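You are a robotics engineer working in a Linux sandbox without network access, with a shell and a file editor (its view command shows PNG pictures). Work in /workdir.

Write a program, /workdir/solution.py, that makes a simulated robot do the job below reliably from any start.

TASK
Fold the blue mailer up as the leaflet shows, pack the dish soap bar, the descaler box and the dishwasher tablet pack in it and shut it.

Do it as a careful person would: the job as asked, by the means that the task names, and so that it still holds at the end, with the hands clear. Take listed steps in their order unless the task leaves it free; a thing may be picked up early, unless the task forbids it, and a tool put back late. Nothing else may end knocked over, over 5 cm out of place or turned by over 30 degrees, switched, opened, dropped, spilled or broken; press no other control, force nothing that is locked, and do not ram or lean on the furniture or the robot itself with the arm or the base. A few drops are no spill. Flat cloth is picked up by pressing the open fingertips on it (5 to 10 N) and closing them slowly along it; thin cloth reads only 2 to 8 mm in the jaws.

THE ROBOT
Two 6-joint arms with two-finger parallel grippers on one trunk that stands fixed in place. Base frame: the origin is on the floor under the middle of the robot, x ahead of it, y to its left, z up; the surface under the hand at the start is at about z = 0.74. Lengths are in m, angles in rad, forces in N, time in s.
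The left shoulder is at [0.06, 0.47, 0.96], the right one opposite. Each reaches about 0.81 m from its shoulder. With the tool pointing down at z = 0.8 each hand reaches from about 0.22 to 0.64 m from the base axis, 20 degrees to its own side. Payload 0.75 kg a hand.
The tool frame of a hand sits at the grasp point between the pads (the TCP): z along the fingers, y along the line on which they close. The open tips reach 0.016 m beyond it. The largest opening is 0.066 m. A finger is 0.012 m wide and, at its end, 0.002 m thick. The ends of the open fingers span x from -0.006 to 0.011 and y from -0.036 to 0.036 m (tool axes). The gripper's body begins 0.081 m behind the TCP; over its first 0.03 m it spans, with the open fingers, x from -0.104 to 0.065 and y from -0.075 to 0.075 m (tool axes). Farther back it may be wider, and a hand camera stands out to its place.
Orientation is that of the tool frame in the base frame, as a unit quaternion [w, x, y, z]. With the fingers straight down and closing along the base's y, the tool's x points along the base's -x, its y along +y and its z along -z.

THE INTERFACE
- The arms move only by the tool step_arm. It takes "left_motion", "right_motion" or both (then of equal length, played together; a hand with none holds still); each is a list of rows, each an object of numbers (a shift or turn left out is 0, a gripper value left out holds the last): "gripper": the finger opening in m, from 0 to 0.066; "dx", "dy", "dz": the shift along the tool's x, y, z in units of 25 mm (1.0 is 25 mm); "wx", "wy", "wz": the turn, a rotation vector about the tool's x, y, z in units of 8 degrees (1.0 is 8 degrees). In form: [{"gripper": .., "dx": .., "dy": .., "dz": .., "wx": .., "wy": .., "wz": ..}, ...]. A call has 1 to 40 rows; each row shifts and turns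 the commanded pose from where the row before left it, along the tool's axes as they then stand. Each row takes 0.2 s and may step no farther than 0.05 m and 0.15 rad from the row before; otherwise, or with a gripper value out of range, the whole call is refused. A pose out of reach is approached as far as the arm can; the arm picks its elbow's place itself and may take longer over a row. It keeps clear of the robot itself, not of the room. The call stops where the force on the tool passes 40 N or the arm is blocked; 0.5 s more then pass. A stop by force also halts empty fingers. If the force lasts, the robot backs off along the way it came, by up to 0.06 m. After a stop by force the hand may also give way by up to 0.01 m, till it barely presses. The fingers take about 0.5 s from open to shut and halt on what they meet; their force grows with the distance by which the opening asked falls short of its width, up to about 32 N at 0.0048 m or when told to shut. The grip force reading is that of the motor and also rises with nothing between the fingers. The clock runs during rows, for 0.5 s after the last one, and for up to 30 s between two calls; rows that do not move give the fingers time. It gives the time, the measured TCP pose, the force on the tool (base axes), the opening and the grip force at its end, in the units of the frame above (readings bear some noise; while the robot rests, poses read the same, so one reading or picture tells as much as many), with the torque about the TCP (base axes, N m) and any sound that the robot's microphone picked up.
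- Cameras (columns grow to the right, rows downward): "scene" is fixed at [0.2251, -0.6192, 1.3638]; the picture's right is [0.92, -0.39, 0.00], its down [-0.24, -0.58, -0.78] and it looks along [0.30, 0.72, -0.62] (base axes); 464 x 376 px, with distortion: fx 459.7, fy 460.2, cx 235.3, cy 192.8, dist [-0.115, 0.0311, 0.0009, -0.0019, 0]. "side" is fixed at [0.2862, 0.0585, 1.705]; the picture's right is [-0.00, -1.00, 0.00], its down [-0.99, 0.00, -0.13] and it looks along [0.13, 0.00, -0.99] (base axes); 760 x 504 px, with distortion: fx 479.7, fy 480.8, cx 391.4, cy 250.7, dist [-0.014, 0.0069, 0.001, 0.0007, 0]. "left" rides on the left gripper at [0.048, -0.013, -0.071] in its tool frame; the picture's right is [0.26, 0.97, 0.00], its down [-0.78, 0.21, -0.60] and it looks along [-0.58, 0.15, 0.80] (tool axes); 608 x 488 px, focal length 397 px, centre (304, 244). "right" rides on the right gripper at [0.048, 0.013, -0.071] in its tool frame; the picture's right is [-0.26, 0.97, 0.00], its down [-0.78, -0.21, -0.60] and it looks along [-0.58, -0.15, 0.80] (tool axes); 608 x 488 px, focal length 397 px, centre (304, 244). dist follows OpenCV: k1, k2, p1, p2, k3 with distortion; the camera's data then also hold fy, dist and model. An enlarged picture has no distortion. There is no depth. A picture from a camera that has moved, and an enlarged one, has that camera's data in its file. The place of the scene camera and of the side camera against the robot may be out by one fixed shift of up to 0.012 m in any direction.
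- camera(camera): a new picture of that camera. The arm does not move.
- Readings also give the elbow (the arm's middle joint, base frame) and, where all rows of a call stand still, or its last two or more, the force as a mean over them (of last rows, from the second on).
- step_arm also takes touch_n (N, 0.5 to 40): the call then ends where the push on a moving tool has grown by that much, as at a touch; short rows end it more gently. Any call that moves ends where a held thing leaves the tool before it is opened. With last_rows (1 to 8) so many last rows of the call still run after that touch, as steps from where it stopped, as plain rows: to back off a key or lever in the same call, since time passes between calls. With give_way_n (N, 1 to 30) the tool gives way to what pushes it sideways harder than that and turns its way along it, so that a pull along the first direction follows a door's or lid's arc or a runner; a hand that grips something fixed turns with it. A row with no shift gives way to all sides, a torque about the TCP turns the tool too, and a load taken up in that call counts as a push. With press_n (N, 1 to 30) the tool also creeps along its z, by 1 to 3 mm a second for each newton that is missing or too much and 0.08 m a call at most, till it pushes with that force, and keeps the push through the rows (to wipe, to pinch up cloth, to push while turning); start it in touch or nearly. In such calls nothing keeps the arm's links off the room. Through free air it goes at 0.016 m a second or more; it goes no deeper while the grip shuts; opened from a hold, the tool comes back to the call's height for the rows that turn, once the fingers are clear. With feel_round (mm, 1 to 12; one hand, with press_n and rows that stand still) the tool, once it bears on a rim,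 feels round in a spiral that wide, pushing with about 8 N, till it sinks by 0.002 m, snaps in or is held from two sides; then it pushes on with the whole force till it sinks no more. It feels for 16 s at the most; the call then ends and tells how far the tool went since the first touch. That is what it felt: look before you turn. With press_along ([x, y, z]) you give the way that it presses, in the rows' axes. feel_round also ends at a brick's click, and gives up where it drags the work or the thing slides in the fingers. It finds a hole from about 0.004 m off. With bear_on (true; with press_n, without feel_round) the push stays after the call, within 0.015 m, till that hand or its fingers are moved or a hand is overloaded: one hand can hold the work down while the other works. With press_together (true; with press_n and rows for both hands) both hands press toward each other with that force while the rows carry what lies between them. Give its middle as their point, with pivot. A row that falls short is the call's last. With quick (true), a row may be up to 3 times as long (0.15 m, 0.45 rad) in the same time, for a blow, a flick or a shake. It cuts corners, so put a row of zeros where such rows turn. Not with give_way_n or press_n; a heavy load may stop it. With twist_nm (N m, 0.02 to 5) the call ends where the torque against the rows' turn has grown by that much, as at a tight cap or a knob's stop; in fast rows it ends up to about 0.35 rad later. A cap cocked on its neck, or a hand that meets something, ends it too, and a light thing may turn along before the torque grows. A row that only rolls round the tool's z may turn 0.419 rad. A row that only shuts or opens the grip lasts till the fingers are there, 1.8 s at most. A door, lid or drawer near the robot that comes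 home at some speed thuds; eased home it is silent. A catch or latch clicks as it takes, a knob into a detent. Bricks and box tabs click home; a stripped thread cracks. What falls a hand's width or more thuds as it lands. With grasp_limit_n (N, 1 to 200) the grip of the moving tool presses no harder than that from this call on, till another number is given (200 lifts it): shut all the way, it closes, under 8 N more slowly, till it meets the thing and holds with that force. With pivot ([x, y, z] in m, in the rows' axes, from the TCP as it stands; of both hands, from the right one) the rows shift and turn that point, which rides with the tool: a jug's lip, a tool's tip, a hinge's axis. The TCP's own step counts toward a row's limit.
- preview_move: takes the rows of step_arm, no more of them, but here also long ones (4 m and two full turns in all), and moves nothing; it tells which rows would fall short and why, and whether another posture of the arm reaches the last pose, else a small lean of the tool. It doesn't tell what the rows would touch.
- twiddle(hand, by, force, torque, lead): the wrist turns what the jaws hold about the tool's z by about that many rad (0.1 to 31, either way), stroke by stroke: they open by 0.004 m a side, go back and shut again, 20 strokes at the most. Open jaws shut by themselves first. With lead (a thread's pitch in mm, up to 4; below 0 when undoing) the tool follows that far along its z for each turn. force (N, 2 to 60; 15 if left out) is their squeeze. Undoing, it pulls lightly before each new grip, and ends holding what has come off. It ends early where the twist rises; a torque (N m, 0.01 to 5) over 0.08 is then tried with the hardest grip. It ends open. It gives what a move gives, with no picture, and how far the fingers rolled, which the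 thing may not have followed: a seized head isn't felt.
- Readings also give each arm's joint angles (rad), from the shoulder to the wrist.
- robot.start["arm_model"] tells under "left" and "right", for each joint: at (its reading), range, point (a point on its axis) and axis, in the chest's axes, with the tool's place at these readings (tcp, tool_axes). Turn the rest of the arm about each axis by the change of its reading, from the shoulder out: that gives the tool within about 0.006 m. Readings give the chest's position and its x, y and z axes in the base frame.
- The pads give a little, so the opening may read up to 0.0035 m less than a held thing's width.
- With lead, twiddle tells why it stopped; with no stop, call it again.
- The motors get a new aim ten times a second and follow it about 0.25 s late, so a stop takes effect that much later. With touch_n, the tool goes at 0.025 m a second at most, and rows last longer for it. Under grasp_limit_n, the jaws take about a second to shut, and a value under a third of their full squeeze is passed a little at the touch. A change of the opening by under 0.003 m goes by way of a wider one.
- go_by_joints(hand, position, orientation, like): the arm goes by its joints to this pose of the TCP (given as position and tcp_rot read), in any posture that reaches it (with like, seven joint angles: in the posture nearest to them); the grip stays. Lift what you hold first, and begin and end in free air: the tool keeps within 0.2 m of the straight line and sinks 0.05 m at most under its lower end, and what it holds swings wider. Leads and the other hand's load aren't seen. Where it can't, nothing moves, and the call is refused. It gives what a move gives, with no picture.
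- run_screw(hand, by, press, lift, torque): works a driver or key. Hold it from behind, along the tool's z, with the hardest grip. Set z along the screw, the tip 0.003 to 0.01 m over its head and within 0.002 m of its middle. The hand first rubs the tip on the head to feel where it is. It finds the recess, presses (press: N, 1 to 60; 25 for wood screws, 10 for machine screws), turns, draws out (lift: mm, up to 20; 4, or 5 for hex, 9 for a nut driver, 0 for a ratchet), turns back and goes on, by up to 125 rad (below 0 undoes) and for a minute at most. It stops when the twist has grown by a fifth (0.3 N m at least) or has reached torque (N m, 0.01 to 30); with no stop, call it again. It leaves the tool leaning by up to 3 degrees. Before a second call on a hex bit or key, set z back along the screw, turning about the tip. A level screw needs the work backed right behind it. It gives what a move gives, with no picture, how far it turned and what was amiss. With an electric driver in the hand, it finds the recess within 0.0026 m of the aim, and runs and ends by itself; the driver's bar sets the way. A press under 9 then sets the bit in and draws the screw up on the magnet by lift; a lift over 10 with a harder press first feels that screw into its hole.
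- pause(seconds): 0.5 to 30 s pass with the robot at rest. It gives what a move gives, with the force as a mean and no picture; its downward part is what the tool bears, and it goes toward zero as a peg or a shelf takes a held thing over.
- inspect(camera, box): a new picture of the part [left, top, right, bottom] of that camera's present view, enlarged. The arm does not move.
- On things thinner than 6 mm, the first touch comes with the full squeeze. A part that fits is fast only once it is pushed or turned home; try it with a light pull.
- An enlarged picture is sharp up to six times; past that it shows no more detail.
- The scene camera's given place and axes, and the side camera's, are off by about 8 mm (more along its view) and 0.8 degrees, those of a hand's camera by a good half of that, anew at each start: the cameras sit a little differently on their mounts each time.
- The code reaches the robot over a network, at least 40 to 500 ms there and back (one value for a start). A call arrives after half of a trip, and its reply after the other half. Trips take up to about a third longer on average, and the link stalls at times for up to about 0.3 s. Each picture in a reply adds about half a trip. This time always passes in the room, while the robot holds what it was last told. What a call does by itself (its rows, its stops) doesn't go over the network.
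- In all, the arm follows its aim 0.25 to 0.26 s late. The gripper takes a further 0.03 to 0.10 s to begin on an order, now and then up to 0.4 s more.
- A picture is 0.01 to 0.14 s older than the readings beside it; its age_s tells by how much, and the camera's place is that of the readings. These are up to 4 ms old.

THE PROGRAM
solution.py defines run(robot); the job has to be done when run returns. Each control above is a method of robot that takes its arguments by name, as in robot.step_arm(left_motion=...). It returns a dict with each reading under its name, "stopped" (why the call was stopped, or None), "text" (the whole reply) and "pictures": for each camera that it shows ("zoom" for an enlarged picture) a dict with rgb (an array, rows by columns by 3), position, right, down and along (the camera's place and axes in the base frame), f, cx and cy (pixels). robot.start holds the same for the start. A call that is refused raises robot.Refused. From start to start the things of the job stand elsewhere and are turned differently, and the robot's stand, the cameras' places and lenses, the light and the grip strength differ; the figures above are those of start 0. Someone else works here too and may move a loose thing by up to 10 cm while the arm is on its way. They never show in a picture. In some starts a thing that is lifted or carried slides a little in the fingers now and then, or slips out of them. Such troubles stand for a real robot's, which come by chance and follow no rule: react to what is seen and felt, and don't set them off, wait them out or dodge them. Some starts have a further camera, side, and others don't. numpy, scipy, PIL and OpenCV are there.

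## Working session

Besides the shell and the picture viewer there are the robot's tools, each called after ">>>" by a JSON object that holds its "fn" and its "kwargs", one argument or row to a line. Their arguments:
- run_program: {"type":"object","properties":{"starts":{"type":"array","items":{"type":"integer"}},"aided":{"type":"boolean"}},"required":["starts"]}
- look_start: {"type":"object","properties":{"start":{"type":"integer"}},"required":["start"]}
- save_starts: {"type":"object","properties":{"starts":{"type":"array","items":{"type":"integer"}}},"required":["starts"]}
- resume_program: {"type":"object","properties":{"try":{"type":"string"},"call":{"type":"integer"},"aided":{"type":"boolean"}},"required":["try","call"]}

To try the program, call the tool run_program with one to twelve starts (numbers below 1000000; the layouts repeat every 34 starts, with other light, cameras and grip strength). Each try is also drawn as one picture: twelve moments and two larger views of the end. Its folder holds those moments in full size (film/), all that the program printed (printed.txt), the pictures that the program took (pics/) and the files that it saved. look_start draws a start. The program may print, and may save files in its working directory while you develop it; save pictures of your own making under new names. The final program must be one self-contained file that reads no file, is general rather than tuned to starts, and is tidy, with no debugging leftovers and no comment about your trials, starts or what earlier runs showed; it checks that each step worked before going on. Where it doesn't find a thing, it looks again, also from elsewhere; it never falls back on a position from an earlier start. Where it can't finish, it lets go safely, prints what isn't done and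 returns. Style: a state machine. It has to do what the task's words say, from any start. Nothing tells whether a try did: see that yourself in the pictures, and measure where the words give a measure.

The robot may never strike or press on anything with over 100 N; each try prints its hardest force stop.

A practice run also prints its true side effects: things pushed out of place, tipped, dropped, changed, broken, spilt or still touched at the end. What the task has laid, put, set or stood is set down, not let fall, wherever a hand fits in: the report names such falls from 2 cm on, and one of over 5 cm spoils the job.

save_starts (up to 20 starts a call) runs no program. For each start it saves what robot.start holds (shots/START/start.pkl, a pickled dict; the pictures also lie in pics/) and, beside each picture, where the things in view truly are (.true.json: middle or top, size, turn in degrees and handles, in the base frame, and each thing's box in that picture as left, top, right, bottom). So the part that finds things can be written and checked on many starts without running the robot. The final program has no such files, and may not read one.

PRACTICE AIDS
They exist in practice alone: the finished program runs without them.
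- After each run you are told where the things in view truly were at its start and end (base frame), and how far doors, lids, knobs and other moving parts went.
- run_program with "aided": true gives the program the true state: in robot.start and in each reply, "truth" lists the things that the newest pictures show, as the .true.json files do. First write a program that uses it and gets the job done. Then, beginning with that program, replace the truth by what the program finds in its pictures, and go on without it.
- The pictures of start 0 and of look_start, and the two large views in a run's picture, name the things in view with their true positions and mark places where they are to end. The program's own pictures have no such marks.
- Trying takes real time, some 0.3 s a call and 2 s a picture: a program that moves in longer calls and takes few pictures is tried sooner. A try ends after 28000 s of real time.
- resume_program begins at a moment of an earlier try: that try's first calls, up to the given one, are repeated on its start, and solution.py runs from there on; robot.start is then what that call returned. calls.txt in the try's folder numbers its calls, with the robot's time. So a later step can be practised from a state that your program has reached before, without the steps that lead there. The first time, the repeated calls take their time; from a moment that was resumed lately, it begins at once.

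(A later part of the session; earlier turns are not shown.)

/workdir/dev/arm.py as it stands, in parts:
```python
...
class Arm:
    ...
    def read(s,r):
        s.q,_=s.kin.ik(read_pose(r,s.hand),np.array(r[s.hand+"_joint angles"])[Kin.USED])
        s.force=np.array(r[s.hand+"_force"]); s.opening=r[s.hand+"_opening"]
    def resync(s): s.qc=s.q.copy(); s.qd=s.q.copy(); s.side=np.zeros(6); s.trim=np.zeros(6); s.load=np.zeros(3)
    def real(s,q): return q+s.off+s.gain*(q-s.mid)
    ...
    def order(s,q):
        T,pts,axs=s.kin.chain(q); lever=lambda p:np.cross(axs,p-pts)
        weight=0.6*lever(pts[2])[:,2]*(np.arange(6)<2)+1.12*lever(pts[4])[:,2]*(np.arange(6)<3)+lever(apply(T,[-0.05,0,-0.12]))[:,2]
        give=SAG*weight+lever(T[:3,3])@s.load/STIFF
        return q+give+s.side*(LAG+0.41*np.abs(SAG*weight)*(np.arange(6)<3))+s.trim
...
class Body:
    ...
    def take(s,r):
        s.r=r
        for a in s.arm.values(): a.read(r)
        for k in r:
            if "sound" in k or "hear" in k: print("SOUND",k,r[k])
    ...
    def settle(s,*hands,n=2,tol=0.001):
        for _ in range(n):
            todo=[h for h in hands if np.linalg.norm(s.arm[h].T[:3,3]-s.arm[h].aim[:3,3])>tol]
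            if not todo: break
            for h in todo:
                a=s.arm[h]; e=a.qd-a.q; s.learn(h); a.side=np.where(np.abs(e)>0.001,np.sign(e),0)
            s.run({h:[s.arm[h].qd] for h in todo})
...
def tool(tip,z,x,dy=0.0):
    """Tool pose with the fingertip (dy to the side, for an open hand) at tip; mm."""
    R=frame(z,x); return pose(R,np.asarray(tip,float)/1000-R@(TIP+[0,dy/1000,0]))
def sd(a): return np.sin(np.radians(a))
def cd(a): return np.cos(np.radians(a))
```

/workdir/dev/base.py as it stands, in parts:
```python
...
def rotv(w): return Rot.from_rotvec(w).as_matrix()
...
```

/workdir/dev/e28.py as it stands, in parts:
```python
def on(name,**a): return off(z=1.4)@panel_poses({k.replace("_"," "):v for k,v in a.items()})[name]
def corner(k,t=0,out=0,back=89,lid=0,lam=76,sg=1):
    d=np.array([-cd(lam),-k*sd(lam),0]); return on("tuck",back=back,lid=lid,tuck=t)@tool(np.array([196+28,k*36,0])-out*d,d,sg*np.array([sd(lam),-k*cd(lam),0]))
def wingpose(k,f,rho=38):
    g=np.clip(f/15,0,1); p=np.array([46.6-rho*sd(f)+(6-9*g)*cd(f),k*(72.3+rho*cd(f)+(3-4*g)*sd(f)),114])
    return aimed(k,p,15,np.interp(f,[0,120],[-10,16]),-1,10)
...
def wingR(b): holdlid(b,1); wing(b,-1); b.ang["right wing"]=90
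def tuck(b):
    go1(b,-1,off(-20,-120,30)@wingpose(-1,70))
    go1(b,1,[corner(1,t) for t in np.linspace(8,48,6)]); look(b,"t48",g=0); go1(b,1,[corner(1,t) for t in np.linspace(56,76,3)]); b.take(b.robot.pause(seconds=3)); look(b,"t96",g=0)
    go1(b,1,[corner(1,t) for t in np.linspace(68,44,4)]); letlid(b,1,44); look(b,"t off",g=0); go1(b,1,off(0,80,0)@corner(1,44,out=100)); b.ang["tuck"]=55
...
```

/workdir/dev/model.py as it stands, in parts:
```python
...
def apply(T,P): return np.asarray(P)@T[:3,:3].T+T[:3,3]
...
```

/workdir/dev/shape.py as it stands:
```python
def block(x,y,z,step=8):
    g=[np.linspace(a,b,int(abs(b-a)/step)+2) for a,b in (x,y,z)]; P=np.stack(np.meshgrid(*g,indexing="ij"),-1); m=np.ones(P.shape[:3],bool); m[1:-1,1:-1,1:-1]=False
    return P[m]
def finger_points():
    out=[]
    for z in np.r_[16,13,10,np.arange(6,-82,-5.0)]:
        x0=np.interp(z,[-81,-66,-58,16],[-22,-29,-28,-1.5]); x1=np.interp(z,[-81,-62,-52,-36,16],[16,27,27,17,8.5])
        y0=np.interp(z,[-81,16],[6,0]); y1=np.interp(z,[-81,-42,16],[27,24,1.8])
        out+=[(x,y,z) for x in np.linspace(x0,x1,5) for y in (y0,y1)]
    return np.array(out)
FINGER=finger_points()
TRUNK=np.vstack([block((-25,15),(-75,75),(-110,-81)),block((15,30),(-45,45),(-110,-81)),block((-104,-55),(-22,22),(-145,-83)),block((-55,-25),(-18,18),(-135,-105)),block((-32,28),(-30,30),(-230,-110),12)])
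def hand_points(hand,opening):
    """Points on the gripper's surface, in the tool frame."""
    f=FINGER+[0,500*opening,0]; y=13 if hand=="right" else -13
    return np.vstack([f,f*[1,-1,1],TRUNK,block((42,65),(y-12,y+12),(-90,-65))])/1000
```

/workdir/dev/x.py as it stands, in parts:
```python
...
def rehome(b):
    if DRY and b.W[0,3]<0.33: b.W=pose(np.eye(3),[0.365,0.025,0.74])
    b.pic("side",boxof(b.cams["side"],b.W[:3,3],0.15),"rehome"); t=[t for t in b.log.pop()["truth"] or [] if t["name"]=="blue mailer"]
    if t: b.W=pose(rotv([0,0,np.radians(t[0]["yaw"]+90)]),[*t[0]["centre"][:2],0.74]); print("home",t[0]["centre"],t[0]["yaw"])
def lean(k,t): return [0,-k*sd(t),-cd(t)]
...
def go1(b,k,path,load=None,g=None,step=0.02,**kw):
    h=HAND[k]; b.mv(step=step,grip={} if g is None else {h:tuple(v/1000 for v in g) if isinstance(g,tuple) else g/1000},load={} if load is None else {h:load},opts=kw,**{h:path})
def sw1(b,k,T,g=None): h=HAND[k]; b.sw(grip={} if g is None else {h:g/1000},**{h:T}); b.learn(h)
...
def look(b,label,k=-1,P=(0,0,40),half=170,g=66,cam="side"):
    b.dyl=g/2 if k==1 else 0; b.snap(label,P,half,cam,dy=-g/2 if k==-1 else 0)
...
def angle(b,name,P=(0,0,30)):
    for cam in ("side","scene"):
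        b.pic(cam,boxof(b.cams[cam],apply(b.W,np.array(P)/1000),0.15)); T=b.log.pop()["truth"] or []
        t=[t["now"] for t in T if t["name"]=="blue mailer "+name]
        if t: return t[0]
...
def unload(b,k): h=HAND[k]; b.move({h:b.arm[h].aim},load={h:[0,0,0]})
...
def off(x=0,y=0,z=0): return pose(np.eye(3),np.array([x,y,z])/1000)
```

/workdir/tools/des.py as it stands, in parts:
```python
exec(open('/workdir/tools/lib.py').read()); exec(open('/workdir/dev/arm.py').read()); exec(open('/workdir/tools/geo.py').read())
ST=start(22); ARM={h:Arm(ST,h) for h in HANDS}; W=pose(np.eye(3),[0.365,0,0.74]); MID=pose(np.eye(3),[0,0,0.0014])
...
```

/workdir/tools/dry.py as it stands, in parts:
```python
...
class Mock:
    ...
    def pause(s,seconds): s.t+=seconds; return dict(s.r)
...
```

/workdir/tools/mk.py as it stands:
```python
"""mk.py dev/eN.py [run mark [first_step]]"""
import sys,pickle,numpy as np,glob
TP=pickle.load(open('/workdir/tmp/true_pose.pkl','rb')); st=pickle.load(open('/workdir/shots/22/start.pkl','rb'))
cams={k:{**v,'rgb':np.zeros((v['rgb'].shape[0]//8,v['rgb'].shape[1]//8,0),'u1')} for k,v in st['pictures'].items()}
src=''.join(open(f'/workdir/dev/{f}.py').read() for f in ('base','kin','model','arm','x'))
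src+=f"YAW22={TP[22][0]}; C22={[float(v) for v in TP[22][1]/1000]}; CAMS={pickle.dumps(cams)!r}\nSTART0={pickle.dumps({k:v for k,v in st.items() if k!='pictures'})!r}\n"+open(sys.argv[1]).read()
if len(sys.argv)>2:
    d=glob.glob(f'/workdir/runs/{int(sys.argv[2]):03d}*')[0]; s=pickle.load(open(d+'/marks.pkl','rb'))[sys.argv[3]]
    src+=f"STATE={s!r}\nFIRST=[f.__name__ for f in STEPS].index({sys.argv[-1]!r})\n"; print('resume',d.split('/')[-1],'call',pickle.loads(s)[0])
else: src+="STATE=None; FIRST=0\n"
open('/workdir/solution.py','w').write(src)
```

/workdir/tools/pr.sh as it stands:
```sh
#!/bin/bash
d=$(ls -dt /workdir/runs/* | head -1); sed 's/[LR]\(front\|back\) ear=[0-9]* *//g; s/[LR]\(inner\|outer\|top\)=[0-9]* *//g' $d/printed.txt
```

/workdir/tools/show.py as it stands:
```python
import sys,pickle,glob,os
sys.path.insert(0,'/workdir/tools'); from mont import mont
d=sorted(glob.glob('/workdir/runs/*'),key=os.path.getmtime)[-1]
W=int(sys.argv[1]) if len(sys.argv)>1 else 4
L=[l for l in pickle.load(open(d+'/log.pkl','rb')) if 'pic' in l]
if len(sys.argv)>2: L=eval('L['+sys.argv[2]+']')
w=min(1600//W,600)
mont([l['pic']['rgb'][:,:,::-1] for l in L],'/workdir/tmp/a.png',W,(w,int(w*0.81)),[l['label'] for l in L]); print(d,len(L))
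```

View /workdir/tmp/a.png

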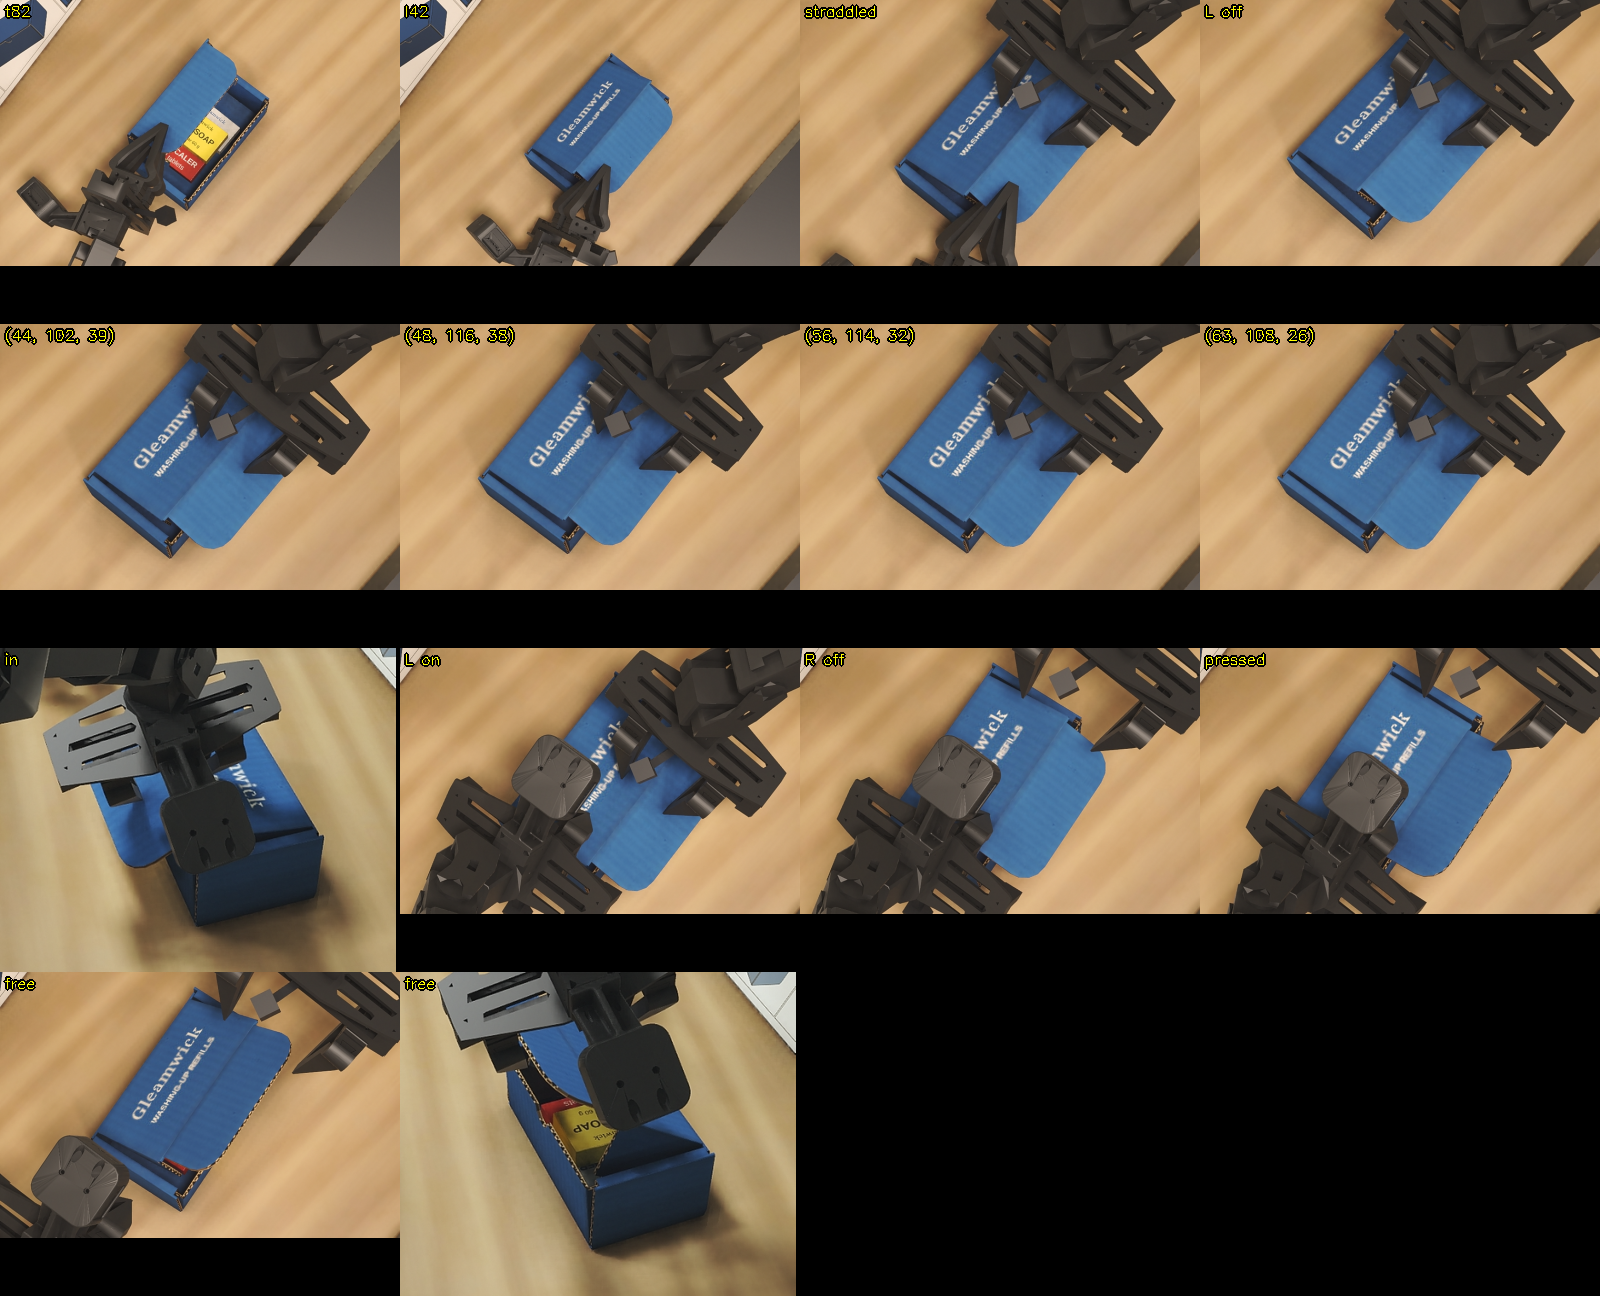

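```bash
cd /workdir
python3 - <<'EOF'
s=open('dev/e28.py').read()
s=s[:s.index("def tuck(b)")]+'''
def fingers(B,g,pitch=0,up=0,y=0,ln=16):
    """open hand from above; B is where the rear fingertip is (x,z)"""
    c=np.array([cd(pitch),0,sd(pitch)]); d=rotv([0,-np.radians(pitch),0])@lean(-1,ln)
    return tool(np.array([B[0],y,B[1]])-g/2*c-(up+5*sd(ln))*d,d,[0,-1,0])
def onlid(l,s,back=90): return (apply(on("lid",back=back,lid=l),[(108.4+s)/1000,0,-0.0014])*1000)[::2]
def rim(k,z=0,t=58): return tool([-6,k*(79.5-5*cd(t)),66+z+5*sd(t)],lean(k,t),[0,k,0])
def tuck(b):
    go1(b,-1,off(-20,-120,30)@wingpose(-1,70))
    go1(b,1,[corner(1,t) for t in np.linspace(8,82,10)]); look(b,"t82",g=0); b.ang.update(tuck=82,lid=2); b.avoid=["left top","right top","front","lid","left wing","right wing"]; rehome(b)
    sw1(b,-1,fingers((58,172),66,y=-120,ln=30),66); go1(b,-1,[fingers((58,172),66,y=-8),fingers((58,159),66,y=-8)]); look(b,"R on",g=0,half=120)
    go1(b,1,[corner(1,82)]*2,g=16,load=[0,0,0]); go1(b,1,corner(1,82,out=110)); look(b,"L off",g=0,half=120); rehome(b)
def push(b):
    sw1(b,1,off(0,60,25)@rim(1),50); go1(b,1,rim(1,8)); b.settle("left",n=1); go1(b,1,rim(1),step=0.004); go1(b,1,rim(1),load=[0,0,-14]); look(b,"rim",g=0,half=120)
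    b.avoid=["left top","right top","front"]
    go1(b,-1,[fingers((58,146),66,y=-8),fingers((54,134),58,y=-8)],g=(66,58),step=0.005,load=[0,0,-3]); look(b,"p1",g=0,half=120)
    go1(b,-1,[fingers((50,124),46,y=-8),fingers((48,116),35,y=-8)],g=(58,35),step=0.004); look(b,"p2",g=0,half=120)
def lead(b):
    for l,s,p in ((15,53,12),(30,55,24),(42,58,31),(52,60,36),(62,62,40)): go1(b,-1,fingers(onlid(l,s),35,p,y=-8),step=0.005,load=[0,0,-3]); look(b,str(l),g=0,half=120)
    look(b,"in",g=0,half=120,cam="scene")
def shut(b):
    go1(b,-1,fingers(onlid(64,62),35,10,y=-8)); go1(b,-1,fingers(onlid(64,62),66,0,y=-8),g=(35,66),step=0.003); look(b,"open",g=0,half=120)
    go1(b,-1,[fingers(onlid(l,62),66,y=-8) for l in (70,76,82,87,90)],load=[0,0,-10]); b.take(b.robot.pause(seconds=3)); look(b,"pressed",g=0,half=120); print(angle(b,"lid"))
    go1(b,-1,fingers(onlid(90,62),66,y=-8,up=2),load=[0,0,0]); go1(b,-1,[fingers(onlid(90,62),66,y=-8,up=25),fingers(onlid(90,62),66,y=-120,up=70)],step=0.005); look(b,"free",g=0,half=120)
    unload(b,1); go1(b,1,[rim(1,10),off(0,80,50)@rim(1)]); b.take(b.robot.pause(seconds=10)); look(b,"free",g=0,half=120,cam="scene"); print(angle(b,"lid"))
STEPS=[tuck,push,lead,shut]
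'''
open('dev/e30.py','w').write(s)
EOF
python3 tools/mk.py dev/e30.py 58 tuck && python3 tools/dry.py 2>&1 | cut -c1-170
```

```text
resume 058_start22 call 362
  call 2 ['tuck:510', 'go1:348'] gap 9000 plate 99 low 81 {'l:left wing': 2}
  call 6 ['tuck:512', 'go1:348'] gap 46 plate 102 low 81 {'l:left wing': 0}
  call 7 ['tuck:512', 'go1:348'] gap 9000 plate 65 low 82 {'l:left wing': 5}
  call 9 ['push:514', 'go1:348'] gap 9000 plate 91 low 69 {'l:left wing': 1}
  call 10 ['push:514', 'go1:348'] gap 9000 plate 96 low 61 {'l:left top': 1, 'l:left wing': 1}
  call 11 ['push:514', 'go1:348'] gap 9000 plate 96 low 61 {'l:left top': 1, 'l:left wing': 1}
  call 24 ['shut:525', 'unload:433'] gap 9000 plate 96 low 61 {'l:left top': 1}

dry ok 25 calls 68 s
```

```bash
cd /workdir; sed -i 's/tool(\[-6,k\*(79.5/tool([-13,k*(80/; s/@rim(1),50)/@rim(1),40)/' dev/e30.py; python3 tools/mk.py dev/e30.py 58 tuck && python3 tools/dry.py 2>&1 | cut -c1-170 | tail -6
```

```text
resume 058_start22 call 362
  call 9 ['push:514', 'go1:348'] gap 9000 plate 84 low 69 {'l:left wing': 2}
  call 10 ['push:514', 'go1:348'] gap 9000 plate 89 low 61 {'l:left top': 1, 'l:left wing': 3}
  call 11 ['push:514', 'go1:348'] gap 9000 plate 89 low 61 {'l:left top': 1, 'l:left wing': 5}
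  call 24 ['shut:525', 'unload:433'] gap 9000 plate 89 low 61 {'l:left top': 1}

dry ok 25 calls 68 s
```

>>> {"fn": "resume_program", "kwargs": {
  "try": "058_start22",
  "call": 362,
  "aided": true
}}

```text
start 22: the program ran to its end; ended at 559 s after 49 calls; force stops 0; side effects: none; picture: runs/060_start22/film.png
truly, at the start (base frame, m): blue mailer middle [0.305, 0.025, 0.741], turned -91.0 degrees; dish soap bar middle [0.287, 0.337, 0.749], turned -31.0 degrees; blue mailer inside top [0.309, 0.025, 0.743], turned -91.0 degrees; descaler box middle [0.521, 0.192, 0.748], turned -110.0 degrees; dishwasher tablet pack middle [0.476, -0.189, 0.748], turned -54.0 degrees; vent tube middle [0.442, 0.425, 0.8], turned -90.0 degrees; vent tube middle [0.372, 0.425, 0.8], turned -90.0 degrees; vent tube middle [0.512, 0.425, 0.8], turned -90.0 degrees; blue mailer right wall top middle [0.303, -0.125, 0.741], turned to -0.0 degrees (shut 90.0, open 0.0); blue mailer right outer wall middle [0.304, -0.09, 0.741], turned to -0.0 degrees (shut 90.0, open 0.0); blue mailer right back ear middle [0.379, -0.075, 0.741], turned to 0.0 degrees (shut 90.0, open 0.0); blue mailer right inner wall middle [0.303, -0.159, 0.741], turned to -0.0 degrees (shut 90.0, open 0.0); blue mailer right front ear middle [0.229, -0.074, 0.741], turned to -0.0 degrees (shut 90.0, open 0.0); blue mailer right lid wing middle [0.456, -0.071, 0.741], turned to 0.0 degrees (shut 90.0, open 0.0); blue mailer back wall middle [0.382, 0.024, 0.741], turned to -0.0 degrees (shut 90.0, open 0.0); blue mailer front wall middle [0.228, 0.026, 0.741], turned to 0.0 degrees (shut 90.0, open 0.0)
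truly, at the end (base frame, m): blue mailer middle [0.378, 0.01, 0.741], turned -88.0 degrees; dish soap bar middle [0.384, 0.01, 0.769], turned -178.0 degrees; blue mailer inside top [0.382, 0.01, 0.743], turned -88.0 degrees; descaler box middle [0.383, 0.043, 0.751], turned -177.0 degrees; dishwasher tablet pack middle [0.382, -0.013, 0.751], turned -179.0 degrees; blue mailer right lid wing middle [0.377, -0.059, 0.815], turned to 98.9 degrees (shut 90.0, open 0.0); blue mailer left wall top middle [0.376, 0.09, 0.805], turned to 82.2 degrees (shut 90.0, open 0.0); blue mailer right wall top middle [0.381, -0.07, 0.805], turned to 83.4 degrees (shut 90.0, open 0.0); blue mailer left lid wing middle [0.373, 0.078, 0.815], turned to 98.9 degrees (shut 90.0, open 0.0); blue mailer right front ear middle [0.351, -0.071, 0.774], turned to 89.3 degrees (shut 90.0, open 0.0); blue mailer left outer wall middle [0.376, 0.093, 0.773], turned to 89.6 degrees (shut 90.0, open 0.0); blue mailer tuck flap middle [0.328, 0.008, 0.855], turned to 51.0 degrees (shut 90.0, open 0.0); blue mailer left inner wall middle [0.376, 0.086, 0.775], turned to 97.1 degrees (shut 90.0, open 0.0); blue mailer right outer wall middle [0.381, -0.074, 0.773], turned to 89.6 degrees (shut 90.0, open 0.0); blue mailer right inner wall middle [0.381, -0.066, 0.775], turned to 95.9 degrees (shut 90.0, open 0.0); blue mailer lid middle [0.389, 0.01, 0.833], turned to 49.0 degrees (shut 90.0, open 0.0)
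truly, parts that move: blue mailer right wall top turns from 90 (shut) to 0 (open) degrees: -0 at the start, -0 to 83.6 on the way, 83.4 at the end; blue mailer right outer wall turns from 90 (shut) to 0 (open) degrees: -0 at the start, -0 to 89.6 on the way, 89.6 at the end; blue mailer right back ear turns from 90 (shut) to 0 (open) degrees: 0 at the start, 0 to 0 on the way, 0 at the end; blue mailer right inner wall turns from 90 (shut) to 0 (open) degrees: -0 at the start, -0 to 95.9 on the way, 95.9 at the end; blue mailer right front ear turns from 90 (shut) to 0 (open) degrees: -0 at the start, -0 to 89.3 on the way, 89.3 at the end; blue mailer right lid wing turns from 90 (shut) to 0 (open) degrees: 0 at the start, 0 to 99.3 on the way, 98.9 at the end; blue mailer back wall turns from 90 (shut) to 0 (open) degrees: -0 at the start, -0 to 87.9 on the way, 79.8 at the end; blue mailer front wall turns from 90 (shut) to 0 (open) degrees: 0 at the start, 0 to 86.7 on the way, 82.6 at the end
wing=99 M[0 0 1] y0 t0 Rwing=99 back=88 front=87 lid=16 tuck flap=68
p1 L -13 82 68 / -0 2 18 R 21 -5 132 / -0 2 4 | Lback ear=89 Lfront ear=89 Linner=97 Louter=90 Ltop=82 Lwing=99 M[0 0 1] y0 t0 Rtop=84 Rwing=99 front=87 lid=13 tuck flap=106
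p2 L -13 82 67 / -1 2 18 R 25 -6 123 / -8 -7 9 | Lback ear=89 Lfront ear=89 Linner=97 Louter=90 Ltop=82 Lwing=99 M[3 0 1] y2 t0 Rtop=84 Rwing=99 front=87 lid=25 tuck flap=116
15 L -13 82 68 / -1 0 18 R 12 -5 114 / 2 5 1 | Lback ear=89 Lfront ear=89 Linner=97 Louter=90 Ltop=82 Lwing=99 M[3 0 1] y2 t0 Rtop=84 Rwing=99 back=80 lid=40 tuck flap=116
STOP stopped in row 4 (right hand): the held thing left the tool; the commanded pose is now the measured one
30 L -13 82 68 / -1 1 4 R -4 -6 107 / -2 -4 -0 | Lback ear=89 Lfront ear=89 Linner=97 Louter=90 Ltop=82 Lwing=99 M[3 0 1] y2 t0 Rtop=84 Rwing=99 front=87 lid=41 tuck flap=116
STOP stopped in row 2 (right hand): the held thing left the tool; the commanded pose is now the measured one
42 L -13 82 68 / -1 0 0 R -4 -5 110 / -0 -2 2 | Lback ear=89 Lfront ear=89 Linner=97 Louter=90 Ltop=82 Lwing=99 M[ 8 -1  1] y5 t0 Rtop=83 Rwing=99 front=87 lid=42 tuck flap=111
52 L -13 82 68 / 1 -0 0 R -15 -5 101 / -0 -0 5 | Lback ear=89 Lfront ear=89 Linner=97 Louter=90 Ltop=82 Lwing=99 M[ 8 -1  1] y4 t0 Rtop=83 Rwing=99 front=87 lid=48 tuck flap=107
62 L -13 82 68 / 0 0 1 R -19 -5 97 / 1 0 6 | Lback ear=89 Lfront ear=89 Linner=97 Louter=90 Ltop=82 Lwing=99 M[ 8 -1  1] y4 t0 Rtop=83 Rwing=99 front=86 lid=53 tuck flap=106
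in L -13 82 68 / 0 0 1 R -19 -5 97 / 1 0 6 | Lback ear=89 Lfront ear=89 Linner=97 Louter=90 Ltop=82 Lwing=99 M[ 8 -1  1] y4 t0 Rtop=83 Rwing=99 front=86 lid=55 tuck flap=105
open L -12 82 68 / 0 1 -0 R -37 -7 102 / -2 -2 0 | Lback ear=89 Lfront ear=89 Linner=97 Louter=90 Ltop=82 Lwing=99 M[ 0 -2  1] y2 t0 Rtop=83 Rwing=99 front=82 lid=53 tuck flap=66
pressed L -12 82 68 / -0 -0 -0 R -49 -8 70 / -1 -1 10 | Lback ear=89 Lfront ear=89 Linner=97 Louter=90 Ltop=82 Lwing=99 M[ 0 -2  1] y2 t0 Rtop=83 Rwing=99 front=82 lid=84 tuck flap=31
84.3
free L -12 82 68 / 0 -0 0 R -48 -135 142 / 3 4 -1 | Lback ear=89 Lfront ear=89 Linner=97 Louter=90 Ltop=82 Lwing=99 M[-2 -4  1] y2 t0 Rtop=83 Rwing=99 front=83 lid=49 tuck flap=51
free L -12 157 128 / 0 -2 -2 R -48 -136 142 / 1 2 0 | Lback ear=89 Lfront ear=89 Linner=97 Louter=90 Ltop=82 Lwing=99 M[-2 -4  1] y2 t0 Rfront ear=89 Router=90 Rtop=83 Rwing=99 tuck flap=51
None
marks {'tuck': 362, 'push': 374, 'lead': 384, 'shut': 395, 'end': 411}
```

```bash
cd /workdir; tools/pr.sh | head -9; python3 tools/show.py 4
```

```text
t82 L 18 35 156 / 0 2 10 R -10 -204 144 / 2 1 -2 | Lwing=99 M[ 3 -1  1] y3 t0 Rwing=99 back=87 front=87 lid=9 tuck flap=75
home [0.374, 0.014, 0.741] -87.0
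R on L 13 37 155 / -0 2 9 R 23 -5 160 / 1 1 2 | Lwing=99 M[0 0 1] y3 t0 Rwing=99 back=87 lid=10 tuck flap=75
L off L -8 141 161 / 1 0 -3 R 24 -5 159 / 1 1 3 | Lwing=99 M[6 0 1] y0 t0 Rwing=99 back=87 lid=16 tuck flap=67
home [0.38, 0.014, 0.741] -90.0
rim L -13 82 68 / -1 1 17 R 16 -4 158 / 1 0 3 | Lwing=99 M[0 0 1] y0 t0 Rwing=99 back=88 front=87 lid=16 tuck flap=68
p1 L -13 82 68 / -0 2 18 R 21 -5 132 / -0 2 4 | Lwing=99 M[0 0 1] y0 t0 Rwing=99 front=87 lid=13 tuck flap=106
p2 L -13 82 67 / -1 2 18 R 25 -6 123 / -8 -7 9 | Lwing=99 M[3 0 1] y2 t0 Rwing=99 front=87 lid=25 tuck flap=116
15 L -13 82 68 / -1 0 18 R 12 -5 114 / 2 5 1 | Lwing=99 M[3 0 1] y2 t0 Rwing=99 back=80 lid=40 tuck flap=116
/workdir/runs/060_start22 16
```

```bash
cd /workdir
python3 - <<'EOF'
s=open('dev/e30.py').read()
s=s[:s.index("    go1(b,-1,[fingers((58,146)")]+'''    go1(b,-1,[fingers((58,146),66,y=-8),fingers((55,137),58,y=-8)],g=(66,58),step=0.005,load=[0,0,-3]); look(b,"p1",g=0,half=120)
    go1(b,-1,astride(14,108,42,12,84),g=(58,43),step=0.004); look(b,"p2",g=0,half=120)
def astride(al,t,r,pitch,back=81,g=43):
    F=apply(on("tuck",back=back,lid=al+90-back,tuck=t),np.array([196+r,0,-1.4])/1000)[::2]*1000; return fingers(F+g*np.array([cd(pitch),sd(pitch)]),g,pitch,y=-8)
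def lead(b):
    for c in ((30,108,41,22),(45,108,39,28),(57,107,36,31),(66,104,32,31)): go1(b,-1,astride(*c),step=0.005); look(b,str(c),g=0,half=120); print(b.arm["right"].opening,angle(b,"back wall"))
def shut(b):
    B=onlid(75,56,81); go1(b,-1,fingers(B,43,3,y=-8)); go1(b,-1,fingers(B,66,0,y=-8),g=(43,66),step=0.003); look(b,"open",g=0,half=120)
    go1(b,-1,[fingers(onlid(l,58,bk),66,y=-8) for l,bk in ((78,83),(82,85),(86,87),(89,89),(90,90))],load=[0,0,-12]); b.take(b.robot.pause(seconds=3)); look(b,"pressed",g=0,half=120); print(angle(b,"lid"),angle(b,"back wall"))
    go1(b,-1,fingers(onlid(90,58),66,y=-8,up=2),load=[0,0,0]); go1(b,-1,[fingers(onlid(90,58),66,y=-8,up=25),fingers(onlid(90,58),66,y=-120,up=70)],step=0.005); look(b,"free",g=0,half=120)
    unload(b,1); go1(b,1,[rim(1,10),off(0,80,50)@rim(1)]); b.take(b.robot.pause(seconds=10)); look(b,"free",g=0,half=120,cam="scene"); print(angle(b,"lid"))
STEPS=[tuck,push,lead,shut]
'''
open('dev/e31.py','w').write(s)
EOF
python3 tools/mk.py dev/e31.py 58 tuck && python3 tools/dry.py 2>&1 | cut -c1-170 | tail -6; grep -n "held" runs/060_start22/calls.txt | head -3
```

```text
resume 058_start22 call 362
  call 9 ['push:514', 'go1:348'] gap 9000 plate 84 low 69 {'l:left wing': 2}
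  call 10 ['push:514', 'go1:348'] gap 9000 plate 89 low 61 {'l:left top': 1, 'l:left wing': 3}
  call 11 ['push:514', 'go1:348'] gap 9000 plate 89 low 61 {'l:left top': 1, 'l:left wing': 5}
  call 23 ['shut:526', 'unload:433'] gap 9000 plate 89 low 61 {'l:left top': 1}

dry ok 24 calls 65 s
```

>>> {"fn": "resume_program", "kwargs": {
  "try": "058_start22",
  "call": 362,
  "aided": true
}}

```text
start 22: the program ran to its end; ended at 557 s after 56 calls; force stops 0; side effects: none; picture: runs/061_start22/film.png
truly, at the start (base frame, m): blue mailer middle [0.305, 0.025, 0.741], turned -91.0 degrees; dish soap bar middle [0.287, 0.337, 0.749], turned -31.0 degrees; blue mailer inside top [0.309, 0.025, 0.743], turned -91.0 degrees; descaler box middle [0.521, 0.192, 0.748], turned -110.0 degrees; dishwasher tablet pack middle [0.476, -0.189, 0.748], turned -54.0 degrees; vent tube middle [0.442, 0.425, 0.8], turned -90.0 degrees; vent tube middle [0.372, 0.425, 0.8], turned -90.0 degrees; vent tube middle [0.512, 0.425, 0.8], turned -90.0 degrees; blue mailer right wall top middle [0.303, -0.125, 0.741], turned to -0.0 degrees (shut 90.0, open 0.0); blue mailer right outer wall middle [0.304, -0.09, 0.741], turned to -0.0 degrees (shut 90.0, open 0.0); blue mailer right back ear middle [0.379, -0.075, 0.741], turned to 0.0 degrees (shut 90.0, open 0.0); blue mailer right inner wall middle [0.303, -0.159, 0.741], turned to -0.0 degrees (shut 90.0, open 0.0); blue mailer right front ear middle [0.229, -0.074, 0.741], turned to -0.0 degrees (shut 90.0, open 0.0); blue mailer right lid wing middle [0.456, -0.071, 0.741], turned to 0.0 degrees (shut 90.0, open 0.0); blue mailer back wall middle [0.382, 0.024, 0.741], turned to -0.0 degrees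 (shut 90.0, open 0.0); blue mailer front wall middle [0.228, 0.026, 0.741], turned to 0.0 degrees (shut 90.0, open 0.0)
truly, at the end (base frame, m): blue mailer middle [0.377, 0.011, 0.741], turned -90.0 degrees; dish soap bar middle [0.381, 0.011, 0.769], turned 180.0 degrees; blue mailer inside top [0.381, 0.011, 0.743], turned -90.0 degrees; descaler box middle [0.382, 0.044, 0.751], turned -180.0 degrees; dishwasher tablet pack middle [0.378, -0.011, 0.751], turned 179.0 degrees; blue mailer right lid wing middle [0.373, -0.057, 0.816], turned to 99.0 degrees (shut 90.0, open 0.0); blue mailer left wall top middle [0.377, 0.092, 0.805], turned to 82.0 degrees (shut 90.0, open 0.0); blue mailer right wall top middle [0.376, -0.069, 0.805], turned to 83.5 degrees (shut 90.0, open 0.0); blue mailer left lid wing middle [0.374, 0.08, 0.816], turned to 99.0 degrees (shut 90.0, open 0.0); blue mailer left outer wall middle [0.377, 0.095, 0.773], turned to 89.6 degrees (shut 90.0, open 0.0); blue mailer left inner wall middle [0.377, 0.088, 0.775], turned to 97.3 degrees (shut 90.0, open 0.0); blue mailer right front ear middle [0.348, -0.069, 0.773], turned to 89.3 degrees (shut 90.0, open 0.0); blue mailer right outer wall middle [0.376, -0.072, 0.773], turned to 89.6 degrees (shut 90.0, open 0.0); blue mailer tuck flap middle [0.328, 0.012, 0.855], turned to 55.0 degrees (shut 90.0, open 0.0); blue mailer right inner wall middle [0.376, -0.065, 0.775], turned to 95.8 degrees (shut 90.0, open 0.0); blue mailer lid middle [0.388, 0.011, 0.833], turned to 48.1 degrees (shut 90.0, open 0.0)
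truly, parts that move: blue mailer right wall top turns from 90 (shut) to 0 (open) degrees: -0 at the start, -0 to 83.6 on the way, 83.5 at the end; blue mailer right outer wall turns from 90 (shut) to 0 (open) degrees: -0 at the start, -0 to 89.6 on the way, 89.6 at the end; blue mailer right back ear turns from 90 (shut) to 0 (open) degrees: 0 at the start, 0 to 0 on the way, 0 at the end; blue mailer right inner wall turns from 90 (shut) to 0 (open) degrees: -0 at the start, -0 to 95.8 on the way, 95.8 at the end; blue mailer right front ear turns from 90 (shut) to 0 (open) degrees: -0 at the start, -0 to 89.3 on the way, 89.3 at the end; blue mailer right lid wing turns from 90 (shut) to 0 (open) degrees: 0 at the start, 0 to 99.3 on the way, 99 at the end; blue mailer back wall turns from 90 (shut) to 0 (open) degrees: -0 at the start, -0 to 88 on the way, 88 at the end; blue mailer front wall turns from 90 (shut) to 0 (open) degrees: 0 at the start, 0 to 86.7 on the way, 85.7 at the end
 Rtop=84 Rwing=99 back=87 lid=10 tuck flap=75
L off L -6 141 161 / 2 -1 -2 R 23 -6 159 / 0 -1 2 | Lback ear=89 Lfront ear=89 Linner=98 Louter=90 Ltop=82 Lwing=99 M[7 0 1] y0 t0 Rtop=84 Rwing=99 back=88 lid=16 tuck flap=67
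home [0.381, 0.014, 0.741] -90.0
rim L -12 80 69 / -1 1 20 R 15 -4 158 / -1 -0 2 | Lback ear=89 Lfront ear=89 Linner=97 Louter=90 Ltop=82 Lwing=99 M[0 0 1] y0 t0 Rwing=99 back=88 front=87 lid=15 tuck flap=68
p1 L -12 81 69 / -0 1 17 R 22 -6 134 / -1 1 4 | Lback ear=89 Lfront ear=89 Linner=97 Louter=90 Ltop=82 Lwing=99 M[0 0 1] y0 t0 Rtop=84 Rwing=99 front=87 lid=10 tuck flap=105
p2 L -12 81 69 / -0 2 17 R 13 -7 132 / 3 6 2 | Lback ear=89 Lfront ear=89 Linner=97 Louter=90 Ltop=82 Lwing=99 M[0 0 1] y0 t0 Rtop=84 Rwing=99 front=87 lid=13 tuck flap=112
(30, 108, 41, 22) L -12 81 68 / -1 1 16 R -2 -7 121 / 2 2 4 | Lback ear=90 Lfront ear=90 Linner=97 Louter=90 Ltop=82 Lwing=99 M[0 0 1] y0 t0 Rtop=84 Rwing=99 front=87 lid=21 tuck flap=116
0.0428 None
(45, 108, 39, 28) L -12 82 68 / 0 1 18 R -13 -7 104 / -1 1 5 | Lback ear=90 Lfront ear=90 Linner=97 Louter=90 Ltop=82 Lwing=99 M[0 0 1] y0 t0 Rtop=84 Rwing=99 front=87 lid=37 tuck flap=116
0.0438 None
(57, 107, 36, 31) L -12 82 68 / -1 -0 19 R -19 -6 84 / 1 2 2 | Lback ear=89 Lfront ear=89 Linner=97 Louter=90 Ltop=82 Lwing=99 M[0 0 1] y0 t0 Rtop=84 Rwing=99 front=87 lid=57 tuck flap=116
0.0408 None
(66, 104, 32, 31) L -12 82 68 / 0 1 17 R -21 -6 78 / -2 -2 6 | Lback ear=89 Lfront ear=89 Linner=97 Louter=90 Ltop=82 Lwing=99 M[0 0 1] y0 t0 Rtop=84 Rwing=99 front=87 lid=63 tuck flap=110
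0.0414 None
STOP stopped in row 1 (right hand): the held thing left the tool; the commanded pose is now the measured one
open L -12 82 68 / 0 1 1 R -25 -4 103 / -3 -4 1 | Lback ear=89 Lfront ear=89 Linner=97 Louter=90 Ltop=82 Lwing=99 M[1 0 1] y1 t0 Rtop=84 Rwing=99 front=86 lid=44 tuck flap=77
pressed L -12 81 68 / -0 0 1 R -41 -7 71 / 3 4 8 | Lback ear=89 Lfront ear=89 Linner=97 Louter=90 Ltop=82 Lwing=99 M[ 0 -1  1] y1 t0 Rtop=84 Rwing=99 front=86 lid=83 tuck flap=47
82.7 None
free L -12 81 68 / -0 0 0 R -44 -134 144 / 2 4 -2 | Lback ear=89 Lfront ear=89 Linner=97 Louter=90 Ltop=82 Lwing=99 M[-4 -3  1] y0 t0 Rtop=84 Rwing=99 front=86 lid=48 tuck flap=55
free L -10 155 128 / 1 -2 -3 R -44 -136 144 / 2 2 -1 | Lback ear=89 Lfront ear=89 Linner=97 Louter=90 Ltop=82 Lwing=99 M[-4 -3  1] y0 t0 Rfront ear=89 Router=90 Rtop=84 Rwing=99 tuck flap=55
None
marks {'tuck': 362, 'push': 374, 'lead': 384, 'shut': 400, 'end': 418}
```

```bash
cd /workdir; tools/pr.sh | head -12; python3 tools/show.py 4
```

```text
t82 L 18 35 155 / 0 3 10 R -10 -204 144 / 2 1 -2 | Lwing=99 M[ 3 -1  1] y3 t0 Rwing=99 back=87 front=87 lid=9 tuck flap=75
home [0.374, 0.014, 0.741] -87.0
R on L 12 37 155 / -1 1 10 R 22 -7 160 / -1 1 1 | Lwing=99 M[0 0 1] y3 t0 Rwing=99 back=87 lid=10 tuck flap=75
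L off L -6 141 161 / 2 -1 -2 R 23 -6 159 / 0 -1 2 | Lwing=99 M[7 0 1] y0 t0 Rwing=99 back=88 lid=16 tuck flap=67
home [0.381, 0.014, 0.741] -90.0
rim L -12 80 69 / -1 1 20 R 15 -4 158 / -1 -0 2 | Lwing=99 M[0 0 1] y0 t0 Rwing=99 back=88 front=87 lid=15 tuck flap=68
p1 L -12 81 69 / -0 1 17 R 22 -6 134 / -1 1 4 | Lwing=99 M[0 0 1] y0 t0 Rwing=99 front=87 lid=10 tuck flap=105
p2 L -12 81 69 / -0 2 17 R 13 -7 132 / 3 6 2 | Lwing=99 M[0 0 1] y0 t0 Rwing=99 front=87 lid=13 tuck flap=112
(30, 108, 41, 22) L -12 81 68 / -1 1 16 R -2 -7 121 / 2 2 4 | Lwing=99 M[0 0 1] y0 t0 Rwing=99 front=87 lid=21 tuck flap=116
0.0428 None
(45, 108, 39, 28) L -12 82 68 / 0 1 18 R -13 -7 104 / -1 1 5 | Lwing=99 M[0 0 1] y0 t0 Rwing=99 front=87 lid=37 tuck flap=116
0.0438 None
/workdir/runs/061_start22 14
```

```bash
cd /workdir
python3 - <<'EOF'
s=open('dev/arm.py').read()
s=s.replace("def resync(s): s.qc=s.q.copy(); s.qd=s.q.copy(); s.side=np.zeros(6); s.trim=np.zeros(6); s.load=np.zeros(3)","def resync(s): s.qd=s.q.copy(); s.side=np.zeros(6); s.trim=np.zeros(6); s.load=np.zeros(3); s.qc=s.order(s.q)")
open('dev/arm.py','w').write(s)
s=open('dev/e31.py').read()
s=s.replace("back=81,g=43","back=85,g=43").replace("((30,108,41,22),(45,108,39,28),(57,107,36,31),(66,104,32,31))","((30,107,41,22),(45,107,39,28),(57,107,36,31),(69,104,32,33))")
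s=s.replace("B=onlid(75,56,81); go1(b,-1,fingers(B,43,3,y=-8)); go1(b,-1,fingers(B,66,0,y=-8),g=(43,66),step=0.003)","B=onlid(75,56,85); go1(b,-1,fingers(B,47,10,y=-8),g=47); look(b,'unpitched',g=0,half=120); go1(b,-1,fingers(B,66,0,y=-8),g=(47,66),step=0.003)").replace("((78,83),(82,85),(86,87),(89,89),(90,90))","((79,86),(83,87),(87,88),(89,89),(90,90))")
s=s.replace('print(b.arm["right"].opening,angle(b,"back wall"))','')
open('dev/e32.py','w').write(s)
EOF
python3 tools/mk.py dev/e32.py 58 tuck && python3 tools/dry.py 2>&1 | cut -c1-170 | tail -3
```

```text
resume 058_start22 call 362
  call 25 ['shut:526', 'go1:348'] gap 9000 plate 82 low 61 {'l:left top': 1}

dry ok 25 calls 66 s
```

>>> {"fn": "resume_program", "kwargs": {
  "try": "058_start22",
  "call": 362,
  "aided": true
}}

```text
start 22: the program ran to its end; ended at 559 s after 49 calls; force stops 0; side effects: none; picture: runs/062_start22/film.png
truly, at the start (base frame, m): blue mailer middle [0.305, 0.025, 0.741], turned -91.0 degrees; dish soap bar middle [0.287, 0.337, 0.749], turned -31.0 degrees; blue mailer inside top [0.309, 0.025, 0.743], turned -91.0 degrees; descaler box middle [0.521, 0.192, 0.748], turned -110.0 degrees; dishwasher tablet pack middle [0.476, -0.189, 0.748], turned -54.0 degrees; vent tube middle [0.442, 0.425, 0.8], turned -90.0 degrees; vent tube middle [0.372, 0.425, 0.8], turned -90.0 degrees; vent tube middle [0.512, 0.425, 0.8], turned -90.0 degrees; blue mailer right wall top middle [0.303, -0.125, 0.741], turned to -0.0 degrees (shut 90.0, open 0.0); blue mailer right outer wall middle [0.304, -0.09, 0.741], turned to -0.0 degrees (shut 90.0, open 0.0); blue mailer right back ear middle [0.379, -0.075, 0.741], turned to 0.0 degrees (shut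 90.0, open 0.0); blue mailer right inner wall middle [0.303, -0.159, 0.741], turned to -0.0 degrees (shut 90.0, open 0.0); blue mailer right front ear middle [0.229, -0.074, 0.741], turned to -0.0 degrees (shut 90.0, open 0.0); blue mailer right lid wing middle [0.456, -0.071, 0.741], turned to 0.0 degrees (shut 90.0, open 0.0); blue mailer back wall middle [0.382, 0.024, 0.741], turned to -0.0 degrees (shut 90.0, open 0.0); blue mailer front wall middle [0.228, 0.026, 0.741], turned to 0.0 degrees (shut 90.0, open 0.0)
truly, at the end (base frame, m): blue mailer middle [0.383, 0.012, 0.741], turned -89.0 degrees; dish soap bar middle [0.386, 0.012, 0.769], turned -179.0 degrees; blue mailer inside top [0.387, 0.012, 0.743], turned -89.0 degrees; descaler box middle [0.386, 0.045, 0.751], turned -179.0 degrees; dishwasher tablet pack middle [0.384, -0.011, 0.751], turned 179.0 degrees; blue mailer right wall top middle [0.384, -0.068, 0.805], turned to 83.4 degrees (shut 90.0, open 0.0); blue mailer left wall top middle [0.382, 0.092, 0.805], turned to 82.2 degrees (shut 90.0, open 0.0); blue mailer right front ear middle [0.355, -0.069, 0.773], turned to 89.3 degrees (shut 90.0, open 0.0); blue mailer left outer wall middle [0.382, 0.095, 0.773], turned to 89.6 degrees (shut 90.0, open 0.0); blue mailer left front ear middle [0.353, 0.092, 0.773], turned to 89.3 degrees (shut 90.0, open 0.0); blue mailer left inner wall middle [0.382, 0.088, 0.775], turned to 97.0 degrees (shut 90.0, open 0.0); blue mailer right outer wall middle [0.384, -0.072, 0.773], turned to 89.6 degrees (shut 90.0, open 0.0); blue mailer left lid wing middle [0.384, 0.08, 0.78], turned to 99.0 degrees (shut 90.0, open 0.0); blue mailer right inner wall middle [0.383, -0.065, 0.775], turned to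 95.9 degrees (shut 90.0, open 0.0); blue mailer right lid wing middle [0.386, -0.057, 0.78], turned to 99.1 degrees (shut 90.0, open 0.0); blue mailer lid middle [0.383, 0.012, 0.802], turned to 91.7 degrees (shut 90.0, open 0.0)
truly, parts that move: blue mailer right wall top turns from 90 (shut) to 0 (open) degrees: -0 at the start, -0 to 83.6 on the way, 83.4 at the end; blue mailer right outer wall turns from 90 (shut) to 0 (open) degrees: -0 at the start, -0 to 89.6 on the way, 89.6 at the end; blue mailer right back ear turns from 90 (shut) to 0 (open) degrees: 0 at the start, 0 to 0 on the way, 0 at the end; blue mailer right inner wall turns from 90 (shut) to 0 (open) degrees: -0 at the start, -0 to 95.9 on the way, 95.9 at the end; blue mailer right front ear turns from 90 (shut) to 0 (open) degrees: -0 at the start, -0 to 89.3 on the way, 89.3 at the end; blue mailer right lid wing turns from 90 (shut) to 0 (open) degrees: 0 at the start, 0 to 99.3 on the way, 99.1 at the end; blue mailer back wall turns from 90 (shut) to 0 (open) degrees: -0 at the start, -0 to 91.2 on the way, 91.2 at the end; blue mailer front wall turns from 90 (shut) to 0 (open) degrees: 0 at the start, 0 to 86.7 on the way, 84.3 at the end
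=87 lid=10 tuck flap=75
L off L -6 141 162 / 2 -1 -2 R 22 -6 159 / -1 -3 1 | Lfront ear=89 Linner=98 Louter=90 Ltop=82 Lwing=99 M[7 0 1] y1 t0 Rtop=84 Rwing=99 back=87 front=87 lid=17 tuck flap=66
home [0.381, 0.014, 0.741] -89.0
rim L -13 79 71 / -1 -0 20 R 15 -5 158 / -0 -2 2 | Lback ear=89 Lfront ear=89 Linner=97 Louter=90 Ltop=82 Lwing=99 M[0 0 1] y1 t0 Rwing=99 back=88 front=87 lid=16 tuck flap=66
p1 L -13 80 70 / -2 1 19 R 21 -6 135 / -1 1 4 | Lback ear=89 Lfront ear=89 Linner=97 Louter=90 Ltop=82 Lwing=99 M[0 0 1] y1 t0 Rtop=84 Rwing=99 front=87 lid=12 tuck flap=104
p2 L -13 79 70 / -2 1 19 R 12 -7 133 / 4 5 1 | Lback ear=89 Lfront ear=89 Linner=97 Louter=90 Ltop=82 Lwing=99 M[0 0 1] y1 t0 Rtop=84 Rwing=99 front=87 lid=14 tuck flap=110
(30, 107, 41, 22) L -13 79 70 / -1 0 19 R -5 -7 123 / 3 5 4 | Lback ear=90 Lfront ear=90 Linner=97 Louter=90 Ltop=82 Lwing=99 M[0 0 1] y1 t0 Rtop=83 Rwing=99 front=87 lid=23 tuck flap=111
(45, 107, 39, 28) L -13 79 70 / -2 0 18 R -16 -7 108 / 0 2 4 | Lback ear=90 Lfront ear=90 Linner=97 Louter=90 Ltop=82 Lwing=99 M[0 0 1] y1 t0 Rtop=83 Rwing=99 front=87 lid=36 tuck flap=111
(57, 107, 36, 31) L -13 80 70 / -1 1 19 R -23 -6 86 / -1 1 4 | Lback ear=90 Lfront ear=89 Linner=97 Louter=90 Ltop=82 Lwing=99 M[0 0 1] y1 t0 Rtop=83 Rwing=99 front=87 lid=55 tuck flap=108
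(69, 104, 32, 33) L -13 80 70 / -2 1 18 R -26 -6 75 / -2 -1 9 | Lback ear=90 Lfront ear=90 Linner=97 Louter=90 Ltop=82 Lwing=99 M[0 0 1] y1 t0 Rtop=83 Rwing=99 front=87 lid=68 tuck flap=104
unpitched L -13 79 70 / -2 -0 19 R -23 -9 82 / -1 -4 3 | Lback ear=90 Lfront ear=90 Linner=97 Louter=90 Ltop=82 Lwing=99 M[0 0 1] y1 t0 Rtop=83 Rwing=99 front=85 lid=65 tuck flap=103
open L -13 79 70 / -2 0 20 R -28 -10 85 / 0 -3 2 | Lback ear=90 Lfront ear=90 Linner=97 Louter=90 Ltop=82 Lwing=99 M[0 0 1] y1 t0 Rtop=83 Rwing=99 front=84 lid=62 tuck flap=103
pressed L -13 79 70 / -1 1 18 R -39 -16 63 / 2 -3 15 | Lback ear=90 Lfront ear=90 Linner=97 Louter=90 Ltop=82 Lwing=99 M[0 0 1] y1 t0 Rtop=83 Rwing=99 front=84 lid=92 tuck flap=88
91.8 None
free L -13 79 70 / -1 2 19 R -47 -138 134 / 2 3 -1 | Lback ear=90 Lfront ear=90 Linner=97 Louter=90 Ltop=82 Lwing=99 M[0 0 1] y1 t0 Rtop=83 back=91 front=84 lid=92 tuck flap=88
free L -14 159 120 / 2 -1 -2 R -47 -139 135 / 2 2 -0 | Lback ear=89 Lfront ear=89 Linner=97 Louter=90 Ltop=82 Lwing=99 M[ 2 -2  1] y1 t0 Rfront ear=89 Rinner=96 Router=90 Rtop=83 Rwing=99
None
marks {'tuck': 362, 'push': 374, 'lead': 384, 'shut': 392, 'end': 411}
```

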